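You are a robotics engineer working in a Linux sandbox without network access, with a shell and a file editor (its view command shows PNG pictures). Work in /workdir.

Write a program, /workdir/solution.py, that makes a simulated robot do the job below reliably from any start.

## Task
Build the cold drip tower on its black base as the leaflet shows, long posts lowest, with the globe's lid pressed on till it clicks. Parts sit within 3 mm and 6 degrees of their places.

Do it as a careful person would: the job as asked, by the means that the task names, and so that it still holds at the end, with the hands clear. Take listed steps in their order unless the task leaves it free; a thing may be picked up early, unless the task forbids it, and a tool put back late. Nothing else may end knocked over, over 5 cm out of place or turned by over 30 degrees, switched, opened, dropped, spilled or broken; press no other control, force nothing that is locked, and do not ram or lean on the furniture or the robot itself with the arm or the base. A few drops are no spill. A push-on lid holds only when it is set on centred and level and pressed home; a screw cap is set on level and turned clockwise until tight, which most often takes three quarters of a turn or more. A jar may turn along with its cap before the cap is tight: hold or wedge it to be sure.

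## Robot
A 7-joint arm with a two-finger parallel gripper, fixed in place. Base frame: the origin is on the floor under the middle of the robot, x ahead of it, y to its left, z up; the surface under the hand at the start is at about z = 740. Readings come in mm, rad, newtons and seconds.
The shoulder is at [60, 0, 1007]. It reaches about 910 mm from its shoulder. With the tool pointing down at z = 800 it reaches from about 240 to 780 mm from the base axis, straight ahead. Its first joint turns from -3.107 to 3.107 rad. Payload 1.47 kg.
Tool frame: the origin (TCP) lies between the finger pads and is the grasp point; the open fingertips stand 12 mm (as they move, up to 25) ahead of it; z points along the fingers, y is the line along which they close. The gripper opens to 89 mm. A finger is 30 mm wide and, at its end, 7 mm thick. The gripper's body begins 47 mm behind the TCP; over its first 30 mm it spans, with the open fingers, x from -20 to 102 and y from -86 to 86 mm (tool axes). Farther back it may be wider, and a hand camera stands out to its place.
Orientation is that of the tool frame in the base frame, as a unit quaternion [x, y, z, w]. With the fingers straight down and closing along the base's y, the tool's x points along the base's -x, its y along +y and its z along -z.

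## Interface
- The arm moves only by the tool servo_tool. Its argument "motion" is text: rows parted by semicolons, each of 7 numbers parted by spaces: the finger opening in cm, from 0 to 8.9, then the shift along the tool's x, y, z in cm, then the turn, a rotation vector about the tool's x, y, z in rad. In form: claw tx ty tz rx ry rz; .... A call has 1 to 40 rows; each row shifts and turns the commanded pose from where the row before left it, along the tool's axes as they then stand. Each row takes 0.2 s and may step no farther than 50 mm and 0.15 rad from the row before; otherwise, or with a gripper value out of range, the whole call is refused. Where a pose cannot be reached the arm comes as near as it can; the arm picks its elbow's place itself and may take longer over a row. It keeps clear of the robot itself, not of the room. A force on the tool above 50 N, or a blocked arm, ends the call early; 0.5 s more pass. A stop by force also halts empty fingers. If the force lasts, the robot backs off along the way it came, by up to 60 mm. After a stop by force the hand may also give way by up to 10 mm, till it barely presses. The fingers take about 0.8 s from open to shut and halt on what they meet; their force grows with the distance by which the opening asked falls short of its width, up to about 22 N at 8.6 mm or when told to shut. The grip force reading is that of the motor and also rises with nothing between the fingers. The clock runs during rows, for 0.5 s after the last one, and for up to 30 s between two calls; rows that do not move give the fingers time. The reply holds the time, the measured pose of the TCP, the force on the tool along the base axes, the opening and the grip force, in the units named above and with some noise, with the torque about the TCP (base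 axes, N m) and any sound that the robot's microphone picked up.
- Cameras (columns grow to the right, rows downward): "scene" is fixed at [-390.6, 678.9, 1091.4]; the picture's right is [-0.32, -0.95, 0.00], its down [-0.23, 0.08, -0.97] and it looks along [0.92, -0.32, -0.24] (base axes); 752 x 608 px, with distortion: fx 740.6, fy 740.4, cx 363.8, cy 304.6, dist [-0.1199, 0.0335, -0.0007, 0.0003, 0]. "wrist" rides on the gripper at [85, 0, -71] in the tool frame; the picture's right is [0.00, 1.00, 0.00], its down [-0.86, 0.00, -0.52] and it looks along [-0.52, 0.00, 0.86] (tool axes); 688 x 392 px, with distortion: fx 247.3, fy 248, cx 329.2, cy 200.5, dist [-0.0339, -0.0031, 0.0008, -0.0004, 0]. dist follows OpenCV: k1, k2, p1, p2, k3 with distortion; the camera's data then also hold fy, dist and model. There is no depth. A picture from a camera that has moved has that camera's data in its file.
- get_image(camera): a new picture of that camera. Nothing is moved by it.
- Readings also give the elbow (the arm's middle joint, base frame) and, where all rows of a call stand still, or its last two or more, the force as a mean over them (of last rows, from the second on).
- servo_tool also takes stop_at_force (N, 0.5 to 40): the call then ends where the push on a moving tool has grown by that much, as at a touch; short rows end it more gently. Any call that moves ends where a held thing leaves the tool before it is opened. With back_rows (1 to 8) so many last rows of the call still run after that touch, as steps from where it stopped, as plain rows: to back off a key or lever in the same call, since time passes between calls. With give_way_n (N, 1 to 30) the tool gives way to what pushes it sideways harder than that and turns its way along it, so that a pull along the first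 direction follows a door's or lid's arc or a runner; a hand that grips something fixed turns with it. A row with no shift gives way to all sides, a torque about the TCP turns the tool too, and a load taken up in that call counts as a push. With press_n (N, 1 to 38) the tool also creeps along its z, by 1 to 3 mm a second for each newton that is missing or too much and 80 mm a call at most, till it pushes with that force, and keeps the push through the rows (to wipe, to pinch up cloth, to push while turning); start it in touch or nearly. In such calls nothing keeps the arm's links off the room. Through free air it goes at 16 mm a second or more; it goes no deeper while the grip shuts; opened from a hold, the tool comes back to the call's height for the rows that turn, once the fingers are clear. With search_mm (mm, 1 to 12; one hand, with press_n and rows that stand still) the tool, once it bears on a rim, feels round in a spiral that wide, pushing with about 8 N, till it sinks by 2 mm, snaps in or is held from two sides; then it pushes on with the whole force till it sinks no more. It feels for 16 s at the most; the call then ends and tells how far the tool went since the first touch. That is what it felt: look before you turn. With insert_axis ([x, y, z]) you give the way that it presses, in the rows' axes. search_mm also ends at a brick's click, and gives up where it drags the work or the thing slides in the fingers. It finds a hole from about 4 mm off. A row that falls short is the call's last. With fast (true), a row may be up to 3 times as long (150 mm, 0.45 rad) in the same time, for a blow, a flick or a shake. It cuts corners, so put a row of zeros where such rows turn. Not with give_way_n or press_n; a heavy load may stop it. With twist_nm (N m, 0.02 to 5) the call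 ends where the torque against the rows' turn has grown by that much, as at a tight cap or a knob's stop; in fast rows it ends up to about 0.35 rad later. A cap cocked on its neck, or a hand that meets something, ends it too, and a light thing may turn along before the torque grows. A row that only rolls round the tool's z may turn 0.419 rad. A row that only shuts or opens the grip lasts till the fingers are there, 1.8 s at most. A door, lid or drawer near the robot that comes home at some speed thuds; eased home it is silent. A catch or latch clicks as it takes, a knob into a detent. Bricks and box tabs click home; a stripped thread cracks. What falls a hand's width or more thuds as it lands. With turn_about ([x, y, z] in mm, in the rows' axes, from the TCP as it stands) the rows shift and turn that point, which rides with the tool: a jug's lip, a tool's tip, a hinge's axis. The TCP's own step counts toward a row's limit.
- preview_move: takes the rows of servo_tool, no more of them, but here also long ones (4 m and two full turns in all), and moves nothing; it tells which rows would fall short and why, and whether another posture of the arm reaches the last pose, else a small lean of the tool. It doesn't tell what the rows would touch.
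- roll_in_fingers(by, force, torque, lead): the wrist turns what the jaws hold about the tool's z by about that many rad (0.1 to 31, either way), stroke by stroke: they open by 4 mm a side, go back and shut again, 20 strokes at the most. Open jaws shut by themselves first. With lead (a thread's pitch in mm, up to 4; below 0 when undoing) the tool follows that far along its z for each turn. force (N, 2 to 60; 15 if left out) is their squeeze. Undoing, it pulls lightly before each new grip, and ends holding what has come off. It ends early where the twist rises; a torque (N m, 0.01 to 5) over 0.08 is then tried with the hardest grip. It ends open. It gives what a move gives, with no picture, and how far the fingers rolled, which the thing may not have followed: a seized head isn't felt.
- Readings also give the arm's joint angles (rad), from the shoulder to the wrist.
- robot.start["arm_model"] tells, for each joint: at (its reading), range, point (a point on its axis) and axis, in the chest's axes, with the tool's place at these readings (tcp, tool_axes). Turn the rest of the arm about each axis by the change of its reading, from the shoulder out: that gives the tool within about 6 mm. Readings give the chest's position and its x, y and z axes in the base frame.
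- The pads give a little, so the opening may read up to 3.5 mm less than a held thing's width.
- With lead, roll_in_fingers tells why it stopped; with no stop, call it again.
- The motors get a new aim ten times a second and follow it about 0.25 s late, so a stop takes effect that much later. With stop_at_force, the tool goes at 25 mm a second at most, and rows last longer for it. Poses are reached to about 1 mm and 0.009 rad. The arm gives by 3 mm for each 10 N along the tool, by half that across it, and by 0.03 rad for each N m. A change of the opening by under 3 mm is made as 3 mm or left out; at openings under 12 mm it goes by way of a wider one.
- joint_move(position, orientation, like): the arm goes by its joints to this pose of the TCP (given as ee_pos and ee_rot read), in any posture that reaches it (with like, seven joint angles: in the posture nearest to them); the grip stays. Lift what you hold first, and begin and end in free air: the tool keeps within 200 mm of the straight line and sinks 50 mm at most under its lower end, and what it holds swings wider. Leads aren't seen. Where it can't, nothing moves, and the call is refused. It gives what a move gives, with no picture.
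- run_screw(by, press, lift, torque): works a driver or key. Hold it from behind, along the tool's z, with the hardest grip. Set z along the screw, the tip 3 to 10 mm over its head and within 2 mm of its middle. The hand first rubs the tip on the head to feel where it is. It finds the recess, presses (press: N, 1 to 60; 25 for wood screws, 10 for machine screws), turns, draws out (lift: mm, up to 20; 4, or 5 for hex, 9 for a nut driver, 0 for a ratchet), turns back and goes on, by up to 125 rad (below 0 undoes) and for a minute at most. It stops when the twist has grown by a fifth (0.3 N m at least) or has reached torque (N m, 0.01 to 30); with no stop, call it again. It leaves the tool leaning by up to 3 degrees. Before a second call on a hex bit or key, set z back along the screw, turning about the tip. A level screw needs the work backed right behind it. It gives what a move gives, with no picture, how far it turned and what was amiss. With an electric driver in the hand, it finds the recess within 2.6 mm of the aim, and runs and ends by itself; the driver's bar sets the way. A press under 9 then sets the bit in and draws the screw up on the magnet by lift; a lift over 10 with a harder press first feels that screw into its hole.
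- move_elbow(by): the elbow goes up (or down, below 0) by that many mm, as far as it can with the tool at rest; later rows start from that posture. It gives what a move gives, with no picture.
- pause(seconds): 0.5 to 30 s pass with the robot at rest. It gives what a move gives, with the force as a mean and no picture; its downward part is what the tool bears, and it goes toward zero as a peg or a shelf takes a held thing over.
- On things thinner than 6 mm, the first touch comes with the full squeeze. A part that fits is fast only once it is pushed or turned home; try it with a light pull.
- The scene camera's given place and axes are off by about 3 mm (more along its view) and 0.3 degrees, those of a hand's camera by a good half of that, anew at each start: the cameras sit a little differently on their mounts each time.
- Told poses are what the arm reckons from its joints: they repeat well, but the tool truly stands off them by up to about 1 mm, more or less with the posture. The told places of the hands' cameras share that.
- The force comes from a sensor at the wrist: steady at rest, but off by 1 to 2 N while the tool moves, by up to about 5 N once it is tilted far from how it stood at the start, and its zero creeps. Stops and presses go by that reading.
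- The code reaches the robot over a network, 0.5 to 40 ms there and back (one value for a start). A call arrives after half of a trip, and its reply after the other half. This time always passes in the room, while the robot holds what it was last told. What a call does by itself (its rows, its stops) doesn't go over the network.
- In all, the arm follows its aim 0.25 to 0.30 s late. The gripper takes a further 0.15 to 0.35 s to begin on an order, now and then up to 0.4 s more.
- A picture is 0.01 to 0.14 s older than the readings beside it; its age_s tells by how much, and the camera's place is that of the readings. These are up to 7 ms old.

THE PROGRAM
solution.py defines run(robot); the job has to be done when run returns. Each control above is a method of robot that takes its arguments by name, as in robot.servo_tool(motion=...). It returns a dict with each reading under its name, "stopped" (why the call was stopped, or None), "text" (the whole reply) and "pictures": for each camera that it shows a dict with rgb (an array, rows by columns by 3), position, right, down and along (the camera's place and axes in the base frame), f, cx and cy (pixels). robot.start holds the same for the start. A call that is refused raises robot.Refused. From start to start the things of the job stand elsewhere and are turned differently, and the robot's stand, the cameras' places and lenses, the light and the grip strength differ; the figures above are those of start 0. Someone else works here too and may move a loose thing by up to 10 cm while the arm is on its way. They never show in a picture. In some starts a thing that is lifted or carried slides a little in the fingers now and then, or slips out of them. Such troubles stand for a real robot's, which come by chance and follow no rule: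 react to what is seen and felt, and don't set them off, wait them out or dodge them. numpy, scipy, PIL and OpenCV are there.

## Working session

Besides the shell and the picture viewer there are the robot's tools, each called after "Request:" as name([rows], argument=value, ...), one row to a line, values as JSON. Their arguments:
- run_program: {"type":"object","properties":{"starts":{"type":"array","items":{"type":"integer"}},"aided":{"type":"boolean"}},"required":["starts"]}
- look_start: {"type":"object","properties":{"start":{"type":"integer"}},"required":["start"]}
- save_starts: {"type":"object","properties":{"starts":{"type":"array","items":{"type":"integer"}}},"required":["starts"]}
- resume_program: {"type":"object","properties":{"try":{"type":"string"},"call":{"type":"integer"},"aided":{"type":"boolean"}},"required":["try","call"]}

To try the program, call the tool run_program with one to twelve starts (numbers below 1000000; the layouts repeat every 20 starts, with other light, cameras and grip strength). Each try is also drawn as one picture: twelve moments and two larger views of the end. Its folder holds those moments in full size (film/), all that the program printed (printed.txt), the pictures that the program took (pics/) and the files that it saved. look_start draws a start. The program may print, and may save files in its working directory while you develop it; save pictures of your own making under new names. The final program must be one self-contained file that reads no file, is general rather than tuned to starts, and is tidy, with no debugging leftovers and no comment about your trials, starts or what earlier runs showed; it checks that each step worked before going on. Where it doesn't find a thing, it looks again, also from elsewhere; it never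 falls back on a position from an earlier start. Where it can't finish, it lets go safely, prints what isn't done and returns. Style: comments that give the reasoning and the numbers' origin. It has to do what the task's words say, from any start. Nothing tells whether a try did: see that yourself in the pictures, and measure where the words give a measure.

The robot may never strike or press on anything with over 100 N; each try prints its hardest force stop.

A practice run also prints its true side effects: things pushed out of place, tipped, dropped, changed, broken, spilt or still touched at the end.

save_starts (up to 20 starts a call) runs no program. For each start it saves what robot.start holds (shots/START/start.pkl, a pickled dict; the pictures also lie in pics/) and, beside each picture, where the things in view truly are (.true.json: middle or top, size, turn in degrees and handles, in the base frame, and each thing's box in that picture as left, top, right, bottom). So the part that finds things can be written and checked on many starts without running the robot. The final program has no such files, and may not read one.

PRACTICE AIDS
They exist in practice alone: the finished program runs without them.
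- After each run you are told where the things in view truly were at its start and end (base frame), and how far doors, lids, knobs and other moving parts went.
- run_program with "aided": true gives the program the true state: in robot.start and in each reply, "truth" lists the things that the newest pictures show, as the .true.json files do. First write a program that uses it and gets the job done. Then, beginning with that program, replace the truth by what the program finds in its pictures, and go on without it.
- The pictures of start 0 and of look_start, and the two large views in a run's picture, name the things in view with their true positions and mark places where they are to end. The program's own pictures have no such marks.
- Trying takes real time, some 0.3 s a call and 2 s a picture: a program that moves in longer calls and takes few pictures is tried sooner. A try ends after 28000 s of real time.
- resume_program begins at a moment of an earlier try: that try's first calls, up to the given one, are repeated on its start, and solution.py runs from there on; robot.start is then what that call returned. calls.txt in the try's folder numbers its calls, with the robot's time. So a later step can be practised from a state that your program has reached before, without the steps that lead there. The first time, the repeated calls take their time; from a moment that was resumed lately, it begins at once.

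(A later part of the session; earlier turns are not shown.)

View /workdir/dev/t.png

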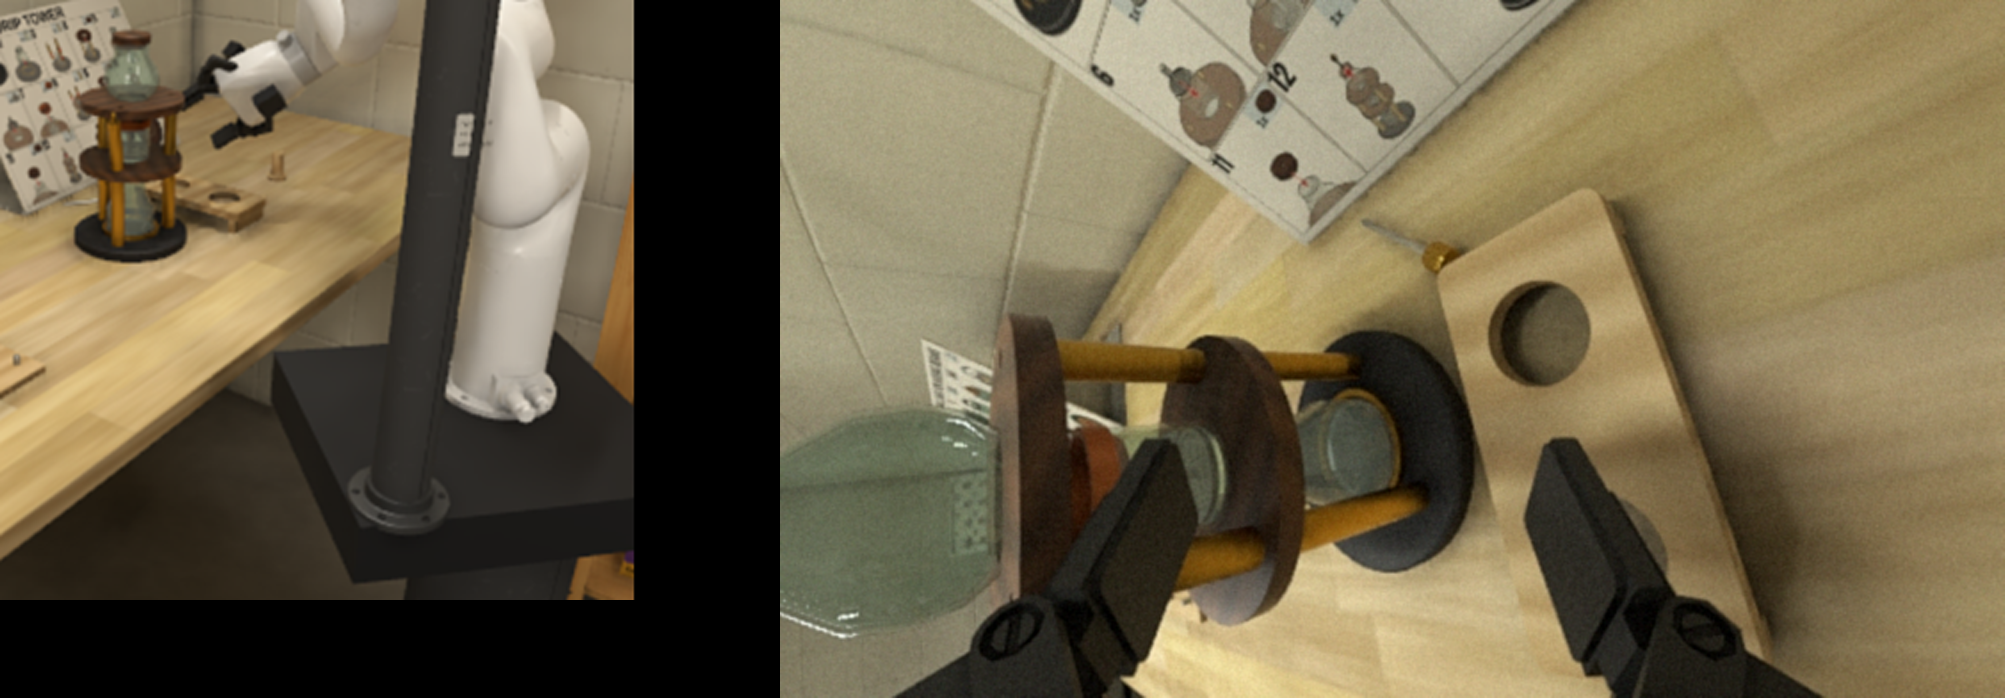

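```bash
cd /workdir && python3 - <<'E'
import cv2,numpy as np
ims=[cv2.resize(cv2.imread(f'runs/041_start400/film/{n}.png')[105:240,275:385],None,fx=5,fy=5,interpolation=cv2.INTER_CUBIC) for n in ('09_454s','10_566s','11_699s')]
cv2.imwrite('dev/t.png',np.hstack(ims))
E
cat dev/debug.py; cat dev/mkresume.py; cat dev/resumer.py; cat dev/mk.sh; cat dev/rec.py
```

```text
# ======== development wrapper
import pickle as _pk, time as _time
np.set_printoptions(precision=1, suppress=True, linewidth=200)
_N={'tower base':'base','small carafe':'carafe','long post':'long post','short post':'short post','tower plate':'plate','grounds cylinder':'cylinder','filter disc':'disc','drip spreader':'spreader','water globe':'globe','globe lid':'lid','drip valve rod':'rod'}
class _Spy:
    def __init__(s,r): s.r=r; s.start=r.start; s.Refused=r.Refused; s.n=0; s.truth=[]; s.pic=0
    def __getattr__(s,name):
        def call(**k):
            out=getattr(s.r,name)(**k); s.n+=1
            _CALLS.append((s.n,name,{a:(b if a!='motion' else b.count(';')+1) for a,b in k.items()},{a:b for a,b in out.items() if a not in('pictures','truth','text')}))
            if name=='get_image':
                s.pic=s.n
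                pic=dict(out['pictures'][k['camera']]); pic['jpg']=cv2.imencode('.jpg',pic.pop('rgb')[:,:,::-1].copy(),[cv2.IMWRITE_JPEG_QUALITY,95,cv2.IMWRITE_JPEG_SAMPLING_FACTOR,cv2.IMWRITE_JPEG_SAMPLING_FACTOR_444])[1]
                pic['camera']=k['camera']; pic['hand']=(out.get('ee_pos'),out.get('ee_rot'),out.get('width')); pic['truth']=out.get('truth'); _PICS[s.n]=pic
                if 'truth' in out: t=out['truth']; s.truth=t['things'] if isinstance(t,dict) else t
            else:
                if out.get('heard'): _w('    HEARD %d %s'%(s.n,out['heard']))
                if out.get('stopped') and 'as much as was asked' not in out['stopped']: _w('    STOP %d %s'%(s.n,out['stopped'][:150]))
            return out
        return call
_L=[]; _REC=[]; _PICS={}; _CALLS=[]
def _w(t): _L.append(t); open('log.txt','a').write(t+'\n')
def _err(job,thing):
    c=[t for t in job.arm.robot.truth if _N.get(t['name'])==thing.kind]
    if not c: return ''
    mid=thing.middle+(6*UP if thing.kind=='base' else 0)
    t=min(c,key=lambda t:np.linalg.norm(mid-t['centre']))
    y=' yaw %.1f'%np.degrees(wrap(thing.yaw-np.radians(t['yaw']+90),np.radians(120))) if thing.kind in('base','plate') else ''
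    return ' ERR%s tilt %.0f/%d%s'%(mid-t['centre'],np.degrees(thing.tilt),t['tilt'],y)
def _log(job,tag,thing=None,view=None,trial=None,quiet=False,**k):
    if quiet: return
    if tag=='found': k['at']=thing.middle
    if tag=='plan': k['cam']=job.arm.camera.offset[:3]; k['t']=job.arm.reply['clock']; k['cpu']=_time.process_time()
    txt=' '.join('%s %s'%(a,('%.2f'%b if isinstance(b,float) else b)) for a,b in k.items())
    if view is not None: txt+=_err(job,thing)+(' TRIAL'+_err(job,trial) if trial else '')
    if tag in('touch','search','press','gripped'): txt+=' F%s w%.1f'%(np.array(job.arm.reply['wrist_force']),job.arm.width)
    _w('%s%d %s %s %s'%('' if tag=='plan' else '  ',job.arm.robot.n,tag,thing.kind if thing else '',txt))
    if view is not None:
        dump=lambda t:(t.kind,t.foot.copy(),t.axes.copy())
        _REC.append(dict(tag=tag,pic=job.arm.robot.pic,thing=dump(thing),things=[dump(t) for t in job.things()],held=job.held and dump(job.held),hand=(job.arm.tcp,job.arm.tool,job.arm.width),offset=job.arm.camera.offset,wood=job.arm.camera.wood,truth=job.arm.robot.truth))
Job.log=_log
_run=run; _print=print
def print(*a):
    _w('!! '+' '.join(map(str,a))); _print(*a)
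def run(robot):
    t0=_time.time()
    try: _run(_Spy(robot))
    finally: _pk.dump((_REC,_PICS,_CALLS),open('rec.pkl','wb')); _w('real time %.0f cpu %.0f'%(_time.time()-t0,_time.process_time()))
# appends a wrapper that takes up the job right after a recorded drop
from rec import *
import re,base64,zlib
S={}
for spec in sys.argv[1:]:
    run,kind,*nth=spec.split(':'); nth=int(nth[0]) if nth else -1
    R,P,C=load(run); L=open('/workdir/runs/%s/log.txt'%run).read().splitlines(); last=0; ends=[]
    for l in L:
        t=l.split()
        if t and t[0].isdigit(): last=int(t[0])
        if 'the %s slipped out'%kind in l: ends.append(last)
    n=ends[nth]; r=[r for r in R if r['pic']<=n][-1]
    m,o=[(m,o) for m,_,_,o in C if m>n and 'ee_pos' in o and (o.get('stopped') or o['width']>0 and m==n+1 or 0)][0]
    # the call at which it left the hand
    cand=[(m,o) for m,name,k,o in C if m>n and name!='get_image']
    print(run,kind,'after',n,[(m,o['ee_pos'],o['width'],(o.get('stopped') or '')[:30]) for m,o in cand[:3]])
    m,o=next(((m,o) for m,o in cand[:3] if o.get('heard') or o.get('stopped')),cand[0])
    vs=[view_of(P,k,r['offset'],r['wood']) for k in sorted(P)[3:11]]
    base=[t for t in r['things'] if t[0]=='base'][0]; bearing=to_polar(base[1],DOWN)[1]
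    grid=bench_map(SHOULDER+480*level(bearing),680); bench=find_bench(vs,grid); wood=bench&(round_mean(vote(vs,'wood',grid),8)>0.6)
    S[round(o['clock'],1)]=dict(run=run,things=[(k,f.tolist(),a.tolist()) for k,f,a in r['things']],offset=r['offset'].tolist(),wood=np.asarray(r['wood']).tolist(),bearing=float(bearing),bench=np.packbits(bench).tobytes(),woody=np.packbits(wood).tobytes())
    print('   resume at call',m,'clock',o['clock'])
blob=base64.b64encode(zlib.compress(pickle.dumps(S,2))).decode()
open('/workdir/dev/resumer.py','w').write('''

# ======== takes up the job after a recorded drop
import base64 as _b64, zlib as _zl
_S=_pk.loads(_zl.decompress(_b64.b64decode(%r)))
def _survey(job):
    s=_S[min(_S,key=lambda t:abs(t-job.arm.reply['clock']))]; _w('resumed '+s['run'])
    T=[Thing(*t) for t in s['things']]; job.furniture=[t for t in T if t.shape.stuff=='wood']; rest=[t for t in T if t.shape.stuff!='wood']
    i=[t.kind for t in rest].index('base'); job.loose,job.tower=rest[:i],rest[i:]
    job.arm.camera.offset=np.array(s['offset']); job.arm.camera.wood=np.array(s['wood']); job.bearing=s['bearing']
    job.grid=bench_map(SHOULDER+480*level(job.bearing),680); sh=job.grid.shape[:2]
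    job.bench,wood=(np.unpackbits(np.frombuffer(s[k],np.uint8))[:sh[0]*sh[1]].reshape(sh)>0 for k in('bench','woody'))
    job.bare=np.dstack([job.grid,CELL*ndimage.distance_transform_edt(wood)])[::4,::4].reshape(-1,4)
    job.clicked=job.tower[-1].kind=='lid'; job.strewn=job.foreseen=True; job.lost_at=np.r_[job.arm.tcp[:2],BENCH+20]; job._stop=len(job.tower)+1
_work=Job.work_on
def _work_on(job):
    if len(job.tower)>=job._stop and not job.held and job.lost_at is None: job.setbacks=99; raise Trouble('enough')
    return _work(job)
Job.survey=_survey; Job.work_on=_work_on
'''%blob)


# ======== takes up the job after a recorded drop
import base64 as _b64, zlib as _zl
_S=_pk.loads(_zl.decompress(_b64.b64decode('eJztnQl0FFW6xzs2ENYJKD4UkQ6oEFARGRYdo51hwJJNFASj2EAIQZCYUCRCUKAbo4AQniDughQ7KkgjoM1QdDvpJyA+FXmIjDMuT5+4ITIDjj63zHererl1627VqTknZw7d50BSdev+f99yl7q1JHTWHNWjFDzYcRL6zFGz8gq9Ho9n+j1l6lmFLeGnnr16j6uoLJpe2euq3qq3sAlsqpw8pezOCrVRQG2cV5gNG0pLiiaVllSqTQJqdp5SsKhuQ+MjPZopBeO7X/rHc07lKgULcj3oUxJQm+YF1GZ5iv+T2/UfZg+qUvyfX+JduWb0XsV/dMVry7cXnANlmucpsa/6zr3t3AWK4v+4956RxTXFiv+da/6cU/f2YtjfIk/xJD5K7MMWhyovvmmW4j/++wuG3921aUnJArVlYSNkQ1HxVLVVQP0NID0wu+Tzh8pbKQXFlxSf3hw+jiPlAFJrQDq2o1OT4Y+/pcSOLWn+2aK/dkiJQJk2aH9ic6Lgm/j+szGk1A/+k4n9gHROYXP4aVp5RWUueLNsoto2oJ4LYKUP/b1ly/X9lYJQt817J/Z5DQf7DwBrl5eqxq4AZc7Ls+vh+88XgbUnwS4IqB0A7M780V1/GjVYKZjz4qiSHTPb42AXAlhHAZhPAJYrAutEgnUOqBcBWMXS06+etUxFHntvYKN+w3CwiwHsEgFYFwFYVxFYHgnWLaB2B7BpXza+YuXxhUrBvFCng9unxHGwSwHsMgHY5QKwHiKwK0iwngH1SgT2xcAH9r7UGEK57W+PtxxXhoP1ArDfCsB6C8D6iMD6FjaDn6aXT0xw9QuoVwHXwum72q2O91BebX3lR9um/fgNznU1cP1OwHWNgCtfxHUt6bDrAqofNcqq5nNaNXpFKbgv5935f2o+DgcrALDfC8D6C8D+IAIbYHbC5RPVgQH1erqrbkrWpgDRDQKiQQKiwSKiIUaXOqGookQdGlCHAVJoe5sR7+2PgrdOdRw9YOYm00mNh1VBdTcC0nBA+vrw1e3/OHWsEvvoyXabXv5wnZL/zozBNdkHTkCZm2A/2nyj9rVZ8K0tVYr+q9rlxXaHzoX9N+cp+rEZc5eP7jxe0X9enTNjjqdU8X9bV1f39rz3ENIIYzAqLppeNKlEHRlQb0FQ23441umNGqXgbu+JL1ZeMAegNI+n0eK5UOEogBoNot9W9VRefOwXxb+vzw9vHN2gKPlvnuj755anTkOZW2Hogc3/vXlyrllwxfJCgOo3rOB5/ULYX5in5H8ysn3Lhb/pq+i/NM/9oHXnk0mojxHUbUaql5aX3ZmL8kq9PaCOAa77+9yxqeODT0Bb7NXZ91DplUmu2VDnHcAVAK7/K6pdOKu/V/F/8UJg46b5/wBnqY9/Nb6vDmXGAhfa/Fp1qVlw0LQuwDWtZ9vjrZ6B/eOA68frum5otbFa0U82+XL82oNRC9f4yUBSBCRzJ7x9c5e+jwFJwY1PlHzcHieZACTFQPLNL8tPf/tOmeI/MqL0kXXXjwaSstm9B25rDGUmAglsXt5kxB1mwcNfXwQkFTPO6bBtFewvAZJvpj71RuDENkX/qdH7t87/pkuS5AtEMgmR3Gkk0NY1r+eeUgomNcvbk/PB4SRJCGqZDCRTUIKs6tZp58zNkCCH+uUvzGkBJLM3vny8GiXQXUC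CNq+4dYtZcJj/AJBUVvZreuIm2D8VSH5ec/ovS69vDZk0Z8nMXSNyEyT35yGS0sLGqPmXFlWWqHcH1DLEFLm7Z+MfPoX8afn/Tz5TcxAmM6vggLq9UF85ME1DSX3w2SHKlIWQ1Ov2rT08J4iSemDr+Hv/C2VUxAybS4c0NQuOeaWrkdTXLNj5POyfjpL6waFjTy1tCkmt7f6vZQfrkkzvIqaKwqYoqWeVTimbWDJdrQyo9yCsXZ9173LLZ9DWfl785rJrIY8WoQ7pT2uhyhmANRNkT1y07OunB/9Bib077+TKl9/7rZL/P4uH9K7+KQxlqmA/2jzod53Mguvz90H+PrnwynGnusL+WYB1ZOfw7I2Xd4PN979637uD/5bAWjgHYd1rNP+JUyqK1fsC6myEtOfIs923XwqeavzU6aF53ykFi9tB+cFjobo5gDQXJD/u0XbA5xe8D2F6ZstvVi8YpeQfyts3t8uWW6FMEHkSNs99po1RcODZW5aBpwb+2GTj6cOwPwRI3799+3P92/RU9FNjB917zuiFCaTlXyGkeYanKqZNLylCnro/oFYjLP31BfN+HgJYzS4+deGUXkpBjb+u7peal6HKBwDrQeSpi5cd7rD3fvDU7FFjatadDwEsyv5+kt4CysxHnoLNvqkRs2DX51YC1sgD6zc81wv2LwCso6PGvHZ0yyOwOXvSmOJfliawdn6JsBYaY0rF5PLplWYP8FBAXYR6gGuaXTavxfnQ7vKzshes74CmyfCp2AqVLgawGhD+onjM/hlXj4AW/srOXYva5yr5Bw83al0+/HUoswSyHW3esn6dWXDYPg1idfOPFw9rczns/0/I9n/0vP7NY6e/AX+t6hp6dMkwE+ydG19EYA9PBpKlqAe497vX797QDUiGnlVW3a55gmTuDKhlGZA8gvrIusOHzh35veK/94Z9X16ml0My7ZvzYDyEaJcDyb037M/aM6DQLNjqzWJF//Hk+A1NCtfB/keB5MhdV5d8W94WNn/+wteBZRNNksPHOiOSxxDJ40Zryx3eJ/oA9AAtLqqZ36ImQfLsW1DLE0DyJCKp2dW90/v9lNhrJe+0/eTykJK/r//eEyO/KoMyT8F+tHnYBUfNgp236op+esj+t7x3XAb7n4ZgaYe+vbrfp17YHCy/8KUxl5skH21eg0iemQztfgUi2f2rMuiyk5A27Ta1mDxqpVKw5AqEcgBqWQkkz6JsPdDo/L47WkG7330qr0NhfyX/hr8OWL79lpVQZhVq98bmvsmCTRTdP2XH4/tXov0a+GRIUfmOEa0mKPrt2WV9RgzbkxxfuyGS1UZfdGdp+YQSdU1AXWu0sBf6L/37emDK6Th1Lsy3C2o+TzKtA6b1yDuLnigIXNUIvPPEp1WP9oUBdvnilvcNWIH6xw3IO8bmNemC+bP0gZ0/erg77N8ITEubtpq4bkmtkn/frPytNWOnm96pqzuOmDaVGCNs+aRJFXBy91xAfR4i/5ehF8Y+bJSrxD4r7rH7xF3XKrHvVpx3Yd/JjZXYpP2rKx+7dKYSmzr+k/cX37Nc8Q84cMnzx26+rcToPWaWw3zmhYC6GSxpe3SSMcUoaHvN6+YPZx9ub8w1jBPKCSVF0+EcU4WO/YM27Y9kL3/acM+EkrLiyeqLxeOKyyeWFFc0h1/hh+bq1sIfRnlc/fjjsXhIsqwXysZqZUujmmNOao5HndQcjzipOhYPO6k7FtccVS7rlWTtcn5J1S7pmVTtcd1Z9ZLe8WMHaA4F5LIMV5DyqVVCxk0WCRlHWSWk8s5PHKI5FpFxF6ki4TC7jDgTbTJip1FkxG6z64jTkiYkdh1NSeg8upTIfVQpUZ4ypEQupGuJso8lJnIIS41vG1NNEGqWmoCSLcfPYaYc35lsOQEnW4/LydHjg7L1uAnN0+MmJ0eP21p5gtxE4wnyMo0nyI8hT5EXRK4iN4o8RV4Y+Yq8OHIVeax8SR4sX5IDK5DkpR1fk5N3Ik1O5vE1eaknEuUkn0CUE1GRKCekIlF2TIWinKCKVNlRFauywypS5cRVLMsOrFCWHVmxLDu0YllmbCVk2cEV6zKjK6PLDK9Ylx1fGWFmgCWEmRGWEWaGWEaYFWMpYWaQZZRZUZZTZoVZRpkZZzlpVqClpFmRlpNmhVpOmhFrSWlWsOW0GdGW1WaEW06bFW9ZcUbAJcUZEZcVZ4RcVpwec2lxRtBl1elRl1enh11WnRF3eXl64KXl6ZGXl6eHXl6eGnsH8vTgy+tTo+9Enxp+eX16/J0AUBPAAQA1A5wAUFPACQAtBxwBUJPACQEtC5wR0NLACQE1D5wh0BLBEQItE5wh0FLBGQIlFxwi0JIh6KgCSjZkO2SgpIMzBlo+OIWgJIRDCEpGOIWgpIRTCHt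OOIagJIVTCntWOKewp4VTCkpeOMewJ4ZjDHtmOMewp4ZzDFtuZIBhTw7nHLbsyITDlh7OOez5kQmILUEyALFlSCYgthTJBITMkYxAbEmSCQmZJZmRkGmSCYktTzJDIRMlIxQyUzJDIVMlM5SIKyhksmTGEnWHJewGC5kvmcLorsAQGZMpTMwdmIg7METSZEoTdYkm7AoNkTeZ4+ju4FgzJ3OcmEs4EZdwrMmTOU/ULZ6wOzzW/KkPkO4SkCWD6gMUcwso4haQJYnqQxR1jSjsEpElj+qHFHELKe4akt7wkKKuIWkNDynsFlKsASLhLaV+TJEGyKS7xhRviEyaW0zRf2+msFtMsYbIhDWX+kJFGiKU7hpUvEFCaa5BRRsiVMw9qHBDhIq4B4U1mgZEFXePSm+QVFEXqbQGSRV2jSrWMKnSLaf+WJGGiaW7hxVvoFiae1jRhokVcxEr/O+PlW4/9eeKNFAu3UWueEPl0tzjijZQrpibXOEGyhVxkSvViBoaWKoVOb0ZjfZNNSP/GTCHYL76V5buqF0A+9eMIP56V5aeR9efK1VV/SOZxsqpZ03YukZ9vaV53HLWv2Zt2ecWk3sX0LLqheTa9Uqsnnp5ya1r1Xg19XGRhlfk1i0TGTvIUotLd+xk6h1Xbs8i78LLyDO2+ywzcYxG1JGJW2z3arpxI65zl5DucO4Q+83RTt1R/xv3aU9hOPMFGVKnnqA9DOPID5TjHXmB4gEnPqA/DifrAfrTbNL2U4+Wtl6jHy5nO+shZRnLWY8ZS9nNfCBcxmzmk+hio9kvCxCazDxSbDDLWLG5nDd78I3lvRaGayrv7S58SzWOZMavzOFMuXmHcebXHPs8nMk0/8VMLPsE7whjWCd6CRfdOI1/EN000fvIaIYJ3y9HM0tgEs0o8dv4nPqbZpDwCJs5QlNIY2Te0ejMwx7CEKkXL+J2aBLlsS5G6k2K6Y5FqnS6NwlJlU/2lZKvsPRJexJ9gtJe9CTJNcmqsyUzwPj4pIlRkoWky06TLtngP2rYeE1taVHllLIr1W3z1ZdGqNuN98WiN87OUndM3lr461B3Nf3SWZrJ+2FlQ+51kv9mA3CW0rJp6nPQbBNVy9poVq1lSVcNFZ8lWzP820i2Xlk3O2myWQ66Daf1hjt4mkjWG8uGqvNlK95l9P/xcI5c3WaOSnZ66TFA88llVGpM8sglVVpB98p5Pz3qhaVCgM2Ka0NyiYMkdBMqW2a0NCUWmFB+WYWoMQuprZZX0Ewmn6xCzByTV8srRIzD5AXiITQy7zYFxksIxJLhQNmXLej+TIlIDjaJqpLRiIfAtUFjVpQjJRGDCcZaM8G9gslUmh85C+VfUJC1yYTVjFmkhsYUftqmMhbYjfzzCtM2qRFFOGFj2OIbnm4VEaQBhb3CLgFreR6zcFDUKeCnpNBcExYJXOzDDkqkinhAs5/8howZNd/VpJSekOJ6myYlMZrbtSSGXqYWP1akVjR1BqM5EtM8eOOTVYulauLZZlcLp07MeMbZ1GpD6XUaDqZdT5c6JbLpxTE9Tibb9aLY2o7mRDCCnRs6ETT6/nQtTiTJpHMiSmRepqLsRihc0+Okq0iVHVHxSqKWsWp91i/ZcRWqsgMrlmVHVizLDG2q4/A7D21SdjVTlhnblCx7QVMTyYadBzc90j/sPLpiL3PCS5Rb6yS+Vh9FaRzM+KZKrDKd6ijCSWEjOaK0xXlmgNNkpq7fgbNS9qK5elyntQyxLszawTCar4SyhpfCtAVisWysFk5LHK34YmWDGauiL/XqiYSqYWwwQ9UodUlcSrU2ObNa61g1nPhd90mI+qyiXrPtG7klUrWmnu7pYFbhd6oKnRlycDjbsWbM9K/cH82xaoaN3y0tTzKTIDLoeDlRayZF4PeoJwNNOLmpDWVloKh54wugqHNJ3VgxznEuCTmETiakMsgqGYGQaJ7EWb9TyShsQgsqsRxHRhqZENfRQaGky2Qk46jzTEgmgJkjlDWU5pmtIVk7z5FkBEUxlFMbSueQnGR8u2lrJDueap2sgZzaOftqQ1el851FSzkykpU6ieXxkqLRjkYqpDezwmkXRNss2xmG+myHajBEhC3b6YZSRlzoEoIoCa2b5GR12BaxNFB6ItEGes1YLCH7GDldc/2RmD+E6Q2Opm3MtEI5OHi1UDqRfnsMuyusERfohjEfhSwjcphuc1o3mr7aGLHNAzSBbiidTbUhciZAjXJaWE/9mb4qW47TUprQNQ/ZRfb8pjcEuglvhWkLBkJhT9I6uT9+ZhU2j9FpMx+KzaSyabMWpBxNsdkS4+SF2QWUY2lW49Ja6nf6uR5P2thpckeo0vb0tCZ2kjxOJ9d42kYG8k6P7b0JXhot+2msW0sYXsfU4VifvVXw/W6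B9aABwtmfrMLlw4BOS3GO7y3yZsfNvyve5n5cTjeW6Ll3Ztn6iCyieh8xQRO6wEdUP1ewPkKGkJy4e2wzPZEJVo8bHgpyKiDbfRalev7dbWQQfPb6eS4k2y/pL+QhZ3/jywpgmuDj1hDiI0Qp2+wlOAgGIh8hzEcwGAVLbWQq2ASFELoIIipe79NoELutvuBTxGgUUWu/LHocKEKjCOGJrAlvFQ1RMHRrFyswhMyLBAZTOUrZE6ZQ0BcvjC+tyycSw5ewn9WvhCmTd51CEWP1LFFai9UoDBGjXNSWDyFKn0PNTGMlJrUeg8OSVUYo8ubFrgjZPyFvkYaFaOph86oreeJqtz5KETfzIEw2KCREBiZMEzdywGN1VHqmlf5ag5/URqc1YQ85YbC3bp0mbaxdGAEhA0SSazRtYyGK7NaxqRY15DjYKpuYYST3Txv77LvSajqNPcRQj1FmdjBIk/RRu3o1XQ6loX2mFbbJp1bhDDI/VjLbmKqww27sw++ktNzr4vHbGrxuF0+YZ2DhlzWzBCduPlMk1WVY0FEnZJth2bQjySk8ge7x5NsSNkJKp7rbkNXrEdrcyv6cYTIwURu5x+Y1q/bWeCwVlrCN3NbDEdK+9FpJrZ2cd2eyD52i6R58sS2YKoiq8vKEdfPetmDaSKx42ql04XAOdpHdYy2te+jNCPN2JJ4eAslYGyw87cQ2SxshewirvMeqHqPsTTtO99ivPdjlCbhsorgTfbKVxxwCxPDYhbPsIlz5raYBvpTryYzDxf22w/HBBHmuKZntAtuxTAuhElGyEGF7kNitW9QZzuHpY4OjZguchPej/vSEPeqhnkJhx3sSVznxbwSbr4c9tKmWZVpQRe6vTi9xGcnPSvHEJzu14p0yISdxg1iclv02gJ62sd9vrAHEUk60WeCxfKy7NWNq5sWK2p1snRoTV5s9RZbfdaEH7Gee2fFqywZN/HQLsd8TtFAn7p4jvtYZGoVCx10TpUHQZrcYhHGVAS9NSUfiJMFOYTOcdg6Cg7S2DXFkiqFvNWWbdWSwndKw7/ng0JyX+cPsJE2m9RA8jPOvoKgaHMfLXOKjr3eyaK5ieocWMzYO++RW5H18ytmBeX4b4S6GxS2zdnvipL/UVWw6DCdxHCzI8GAERuEwrRmeQQ3ccnmf6xkvfcyOZtsHWjZKTwZK2CcySEwCrmM5KwV7nhhFYA36rsVfwstaqaT0foRfrkvDTGMmryBAqC/UxDCirItHgzIwuvgtONhLW2vZ6+Cc29nSlksAib8b8ZeQ1uPdO/iN+DI84SBrl5SDUl924MKOeDR6Om60vOBT7J8ofQQKYq28SoKGbXjKy9mCyyjoqzOvU6RoglI0rOEZexGkLqSJ0JYwo0HLmympEyDLF4XDHqtqq2soNxlGrJ4gF+oMd+EPhwTJG61ixH1iCS+SDl5rdYtRK0Fi1TUKk17xC9/XGbIegApyJ490x+pWVxoupGRwug0EyR0mDL7ZTHWr1a/EsYGODF84y04SYpieAiG8agbdaptRztpBWNqzfXnQR9yEnCiLF4RwptsyCWGcYNH8j9e6lhcWymUYm5YxV9eYDD5bleYH27Qdq9cmqNmbe6Ik5ks/boRVMWqPcBI2vd2cAofsFSfL+8k6rVLG3Z5hJgBpky1tQjg/ZSXEKp+OeGJDJAfrKgiHJ9VT2ZjOuKzkBjyAlCVPpJ6aaJHveQdt9kvWQ8nHFbNJbTMHDen0NpvjfMZ//qQbcLdZdG1LC4kHsPE16bR1aOqZttdLivrNMjmWXEm4K5KNqxK3eybMN58lwq8OeE3NtKHkLWfJSHsJzQI4NGJ9DtEqmVoCMW8ot1zM8aFtGL/F0HSkEpEN4YdWeSxOw+3EliqMrCeuw1qePbamLfElliO81pp4R5KafktV3DHbeqDHWpODO3GI51XZhpL3DXSw6rMFNQ/nw7aR/zwl28IQ9ziWfYIHxyVDL2udQI1hHP8g1vkg/yD6PF/0CDrdLk1wFM0s4VteaFaFBMc4epqFY5MgulSTxG8gsFkklrHnn/hhdhfeOiTxxLw/eau8rCXGvfI+B+4y7h0ISsfeg8zATndkXmjhx59LkiiPP8sjUdyL33or944Pr4PqPenASb5AxO+kbokHugkS6TcPyRN7jPsGznzOfM58znzOfBrkR905edt89eUR6iv3VPT4J3skB4U=')))
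def _survey(job):
    s=_S[min(_S,key=lambda t:abs(t-job.arm.reply['clock']))]; _w('resumed '+s['run'])
    T=[Thing(*t) for t in s['things']]; job.furniture=[t for t in T if t.shape.stuff=='wood']; rest=[t for t in T if t.shape.stuff!='wood']
    i=[t.kind for t in rest].index('base'); job.loose,job.tower=rest[:i],rest[i:]
    job.arm.camera.offset=np.array(s['offset']); job.arm.camera.wood=np.array(s['wood']); job.bearing=s['bearing']
    job.grid=bench_map(SHOULDER+480*level(job.bearing),680); sh=job.grid.shape[:2]
    job.bench,wood=(np.unpackbits(np.frombuffer(s[k],np.uint8))[:sh[0]*sh[1]].reshape(sh)>0 for k in('bench','woody'))
    job.bare=np.dstack([job.grid,CELL*ndimage.distance_transform_edt(wood)])[::4,::4].reshape(-1,4)
    job.clicked=job.tower[-1].kind=='lid'; job.strewn=job.foreseen=True; job.lost_at=np.r_[job.arm.tcp[:2],BENCH+20]; job._stop=len(job.tower)+1
_work=Job.work_on
def _work_on(job):
    if len(job.tower)>=job._stop and not job.held and job.lost_at is None: job.setbacks=99; raise Trouble('enough')
    return _work(job)
Job.survey=_survey; Job.work_on=_work_on
#!/bin/sh
cd /workdir; cat src/[0-9]*.py > dev/sol.py; cat dev/sol.py dev/debug.py > solution.py; python3 -c "import ast;ast.parse(open('solution.py').read())"
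from tv import *
def load(run):
    REC,PICS,CALLS=pickle.load(open('/workdir/runs/%s/rec.pkl'%run,'rb')); return REC,PICS,CALLS
def view_of(PICS,n,offset=None,wood=None,hand=None):
    p=dict(PICS[n]); p['rgb']=cv2.imdecode(p['jpg'],1)[:,:,::-1].copy()
    cam=Camera(); cam.wood=wood
    if offset is not None: cam.offset=offset
    hand=hand or hand_of(p)
    v=View(p,cam,hand if p['camera']=='wrist' else None); v.rgb=p['rgb']; v.hand=hand; v.truth=p['truth']; return v
def calls(CALLS,a,b):
    for n,name,k,o in CALLS:
        if a<=n<=b: print(n,name,k,'t',o.get('clock'),o.get('ee_pos'),'F',o.get('wrist_force'),'w',o.get('width'),'ff',o.get('finger_force'),o.get('heard') or '',(o.get('stopped') or '')[:60])
```

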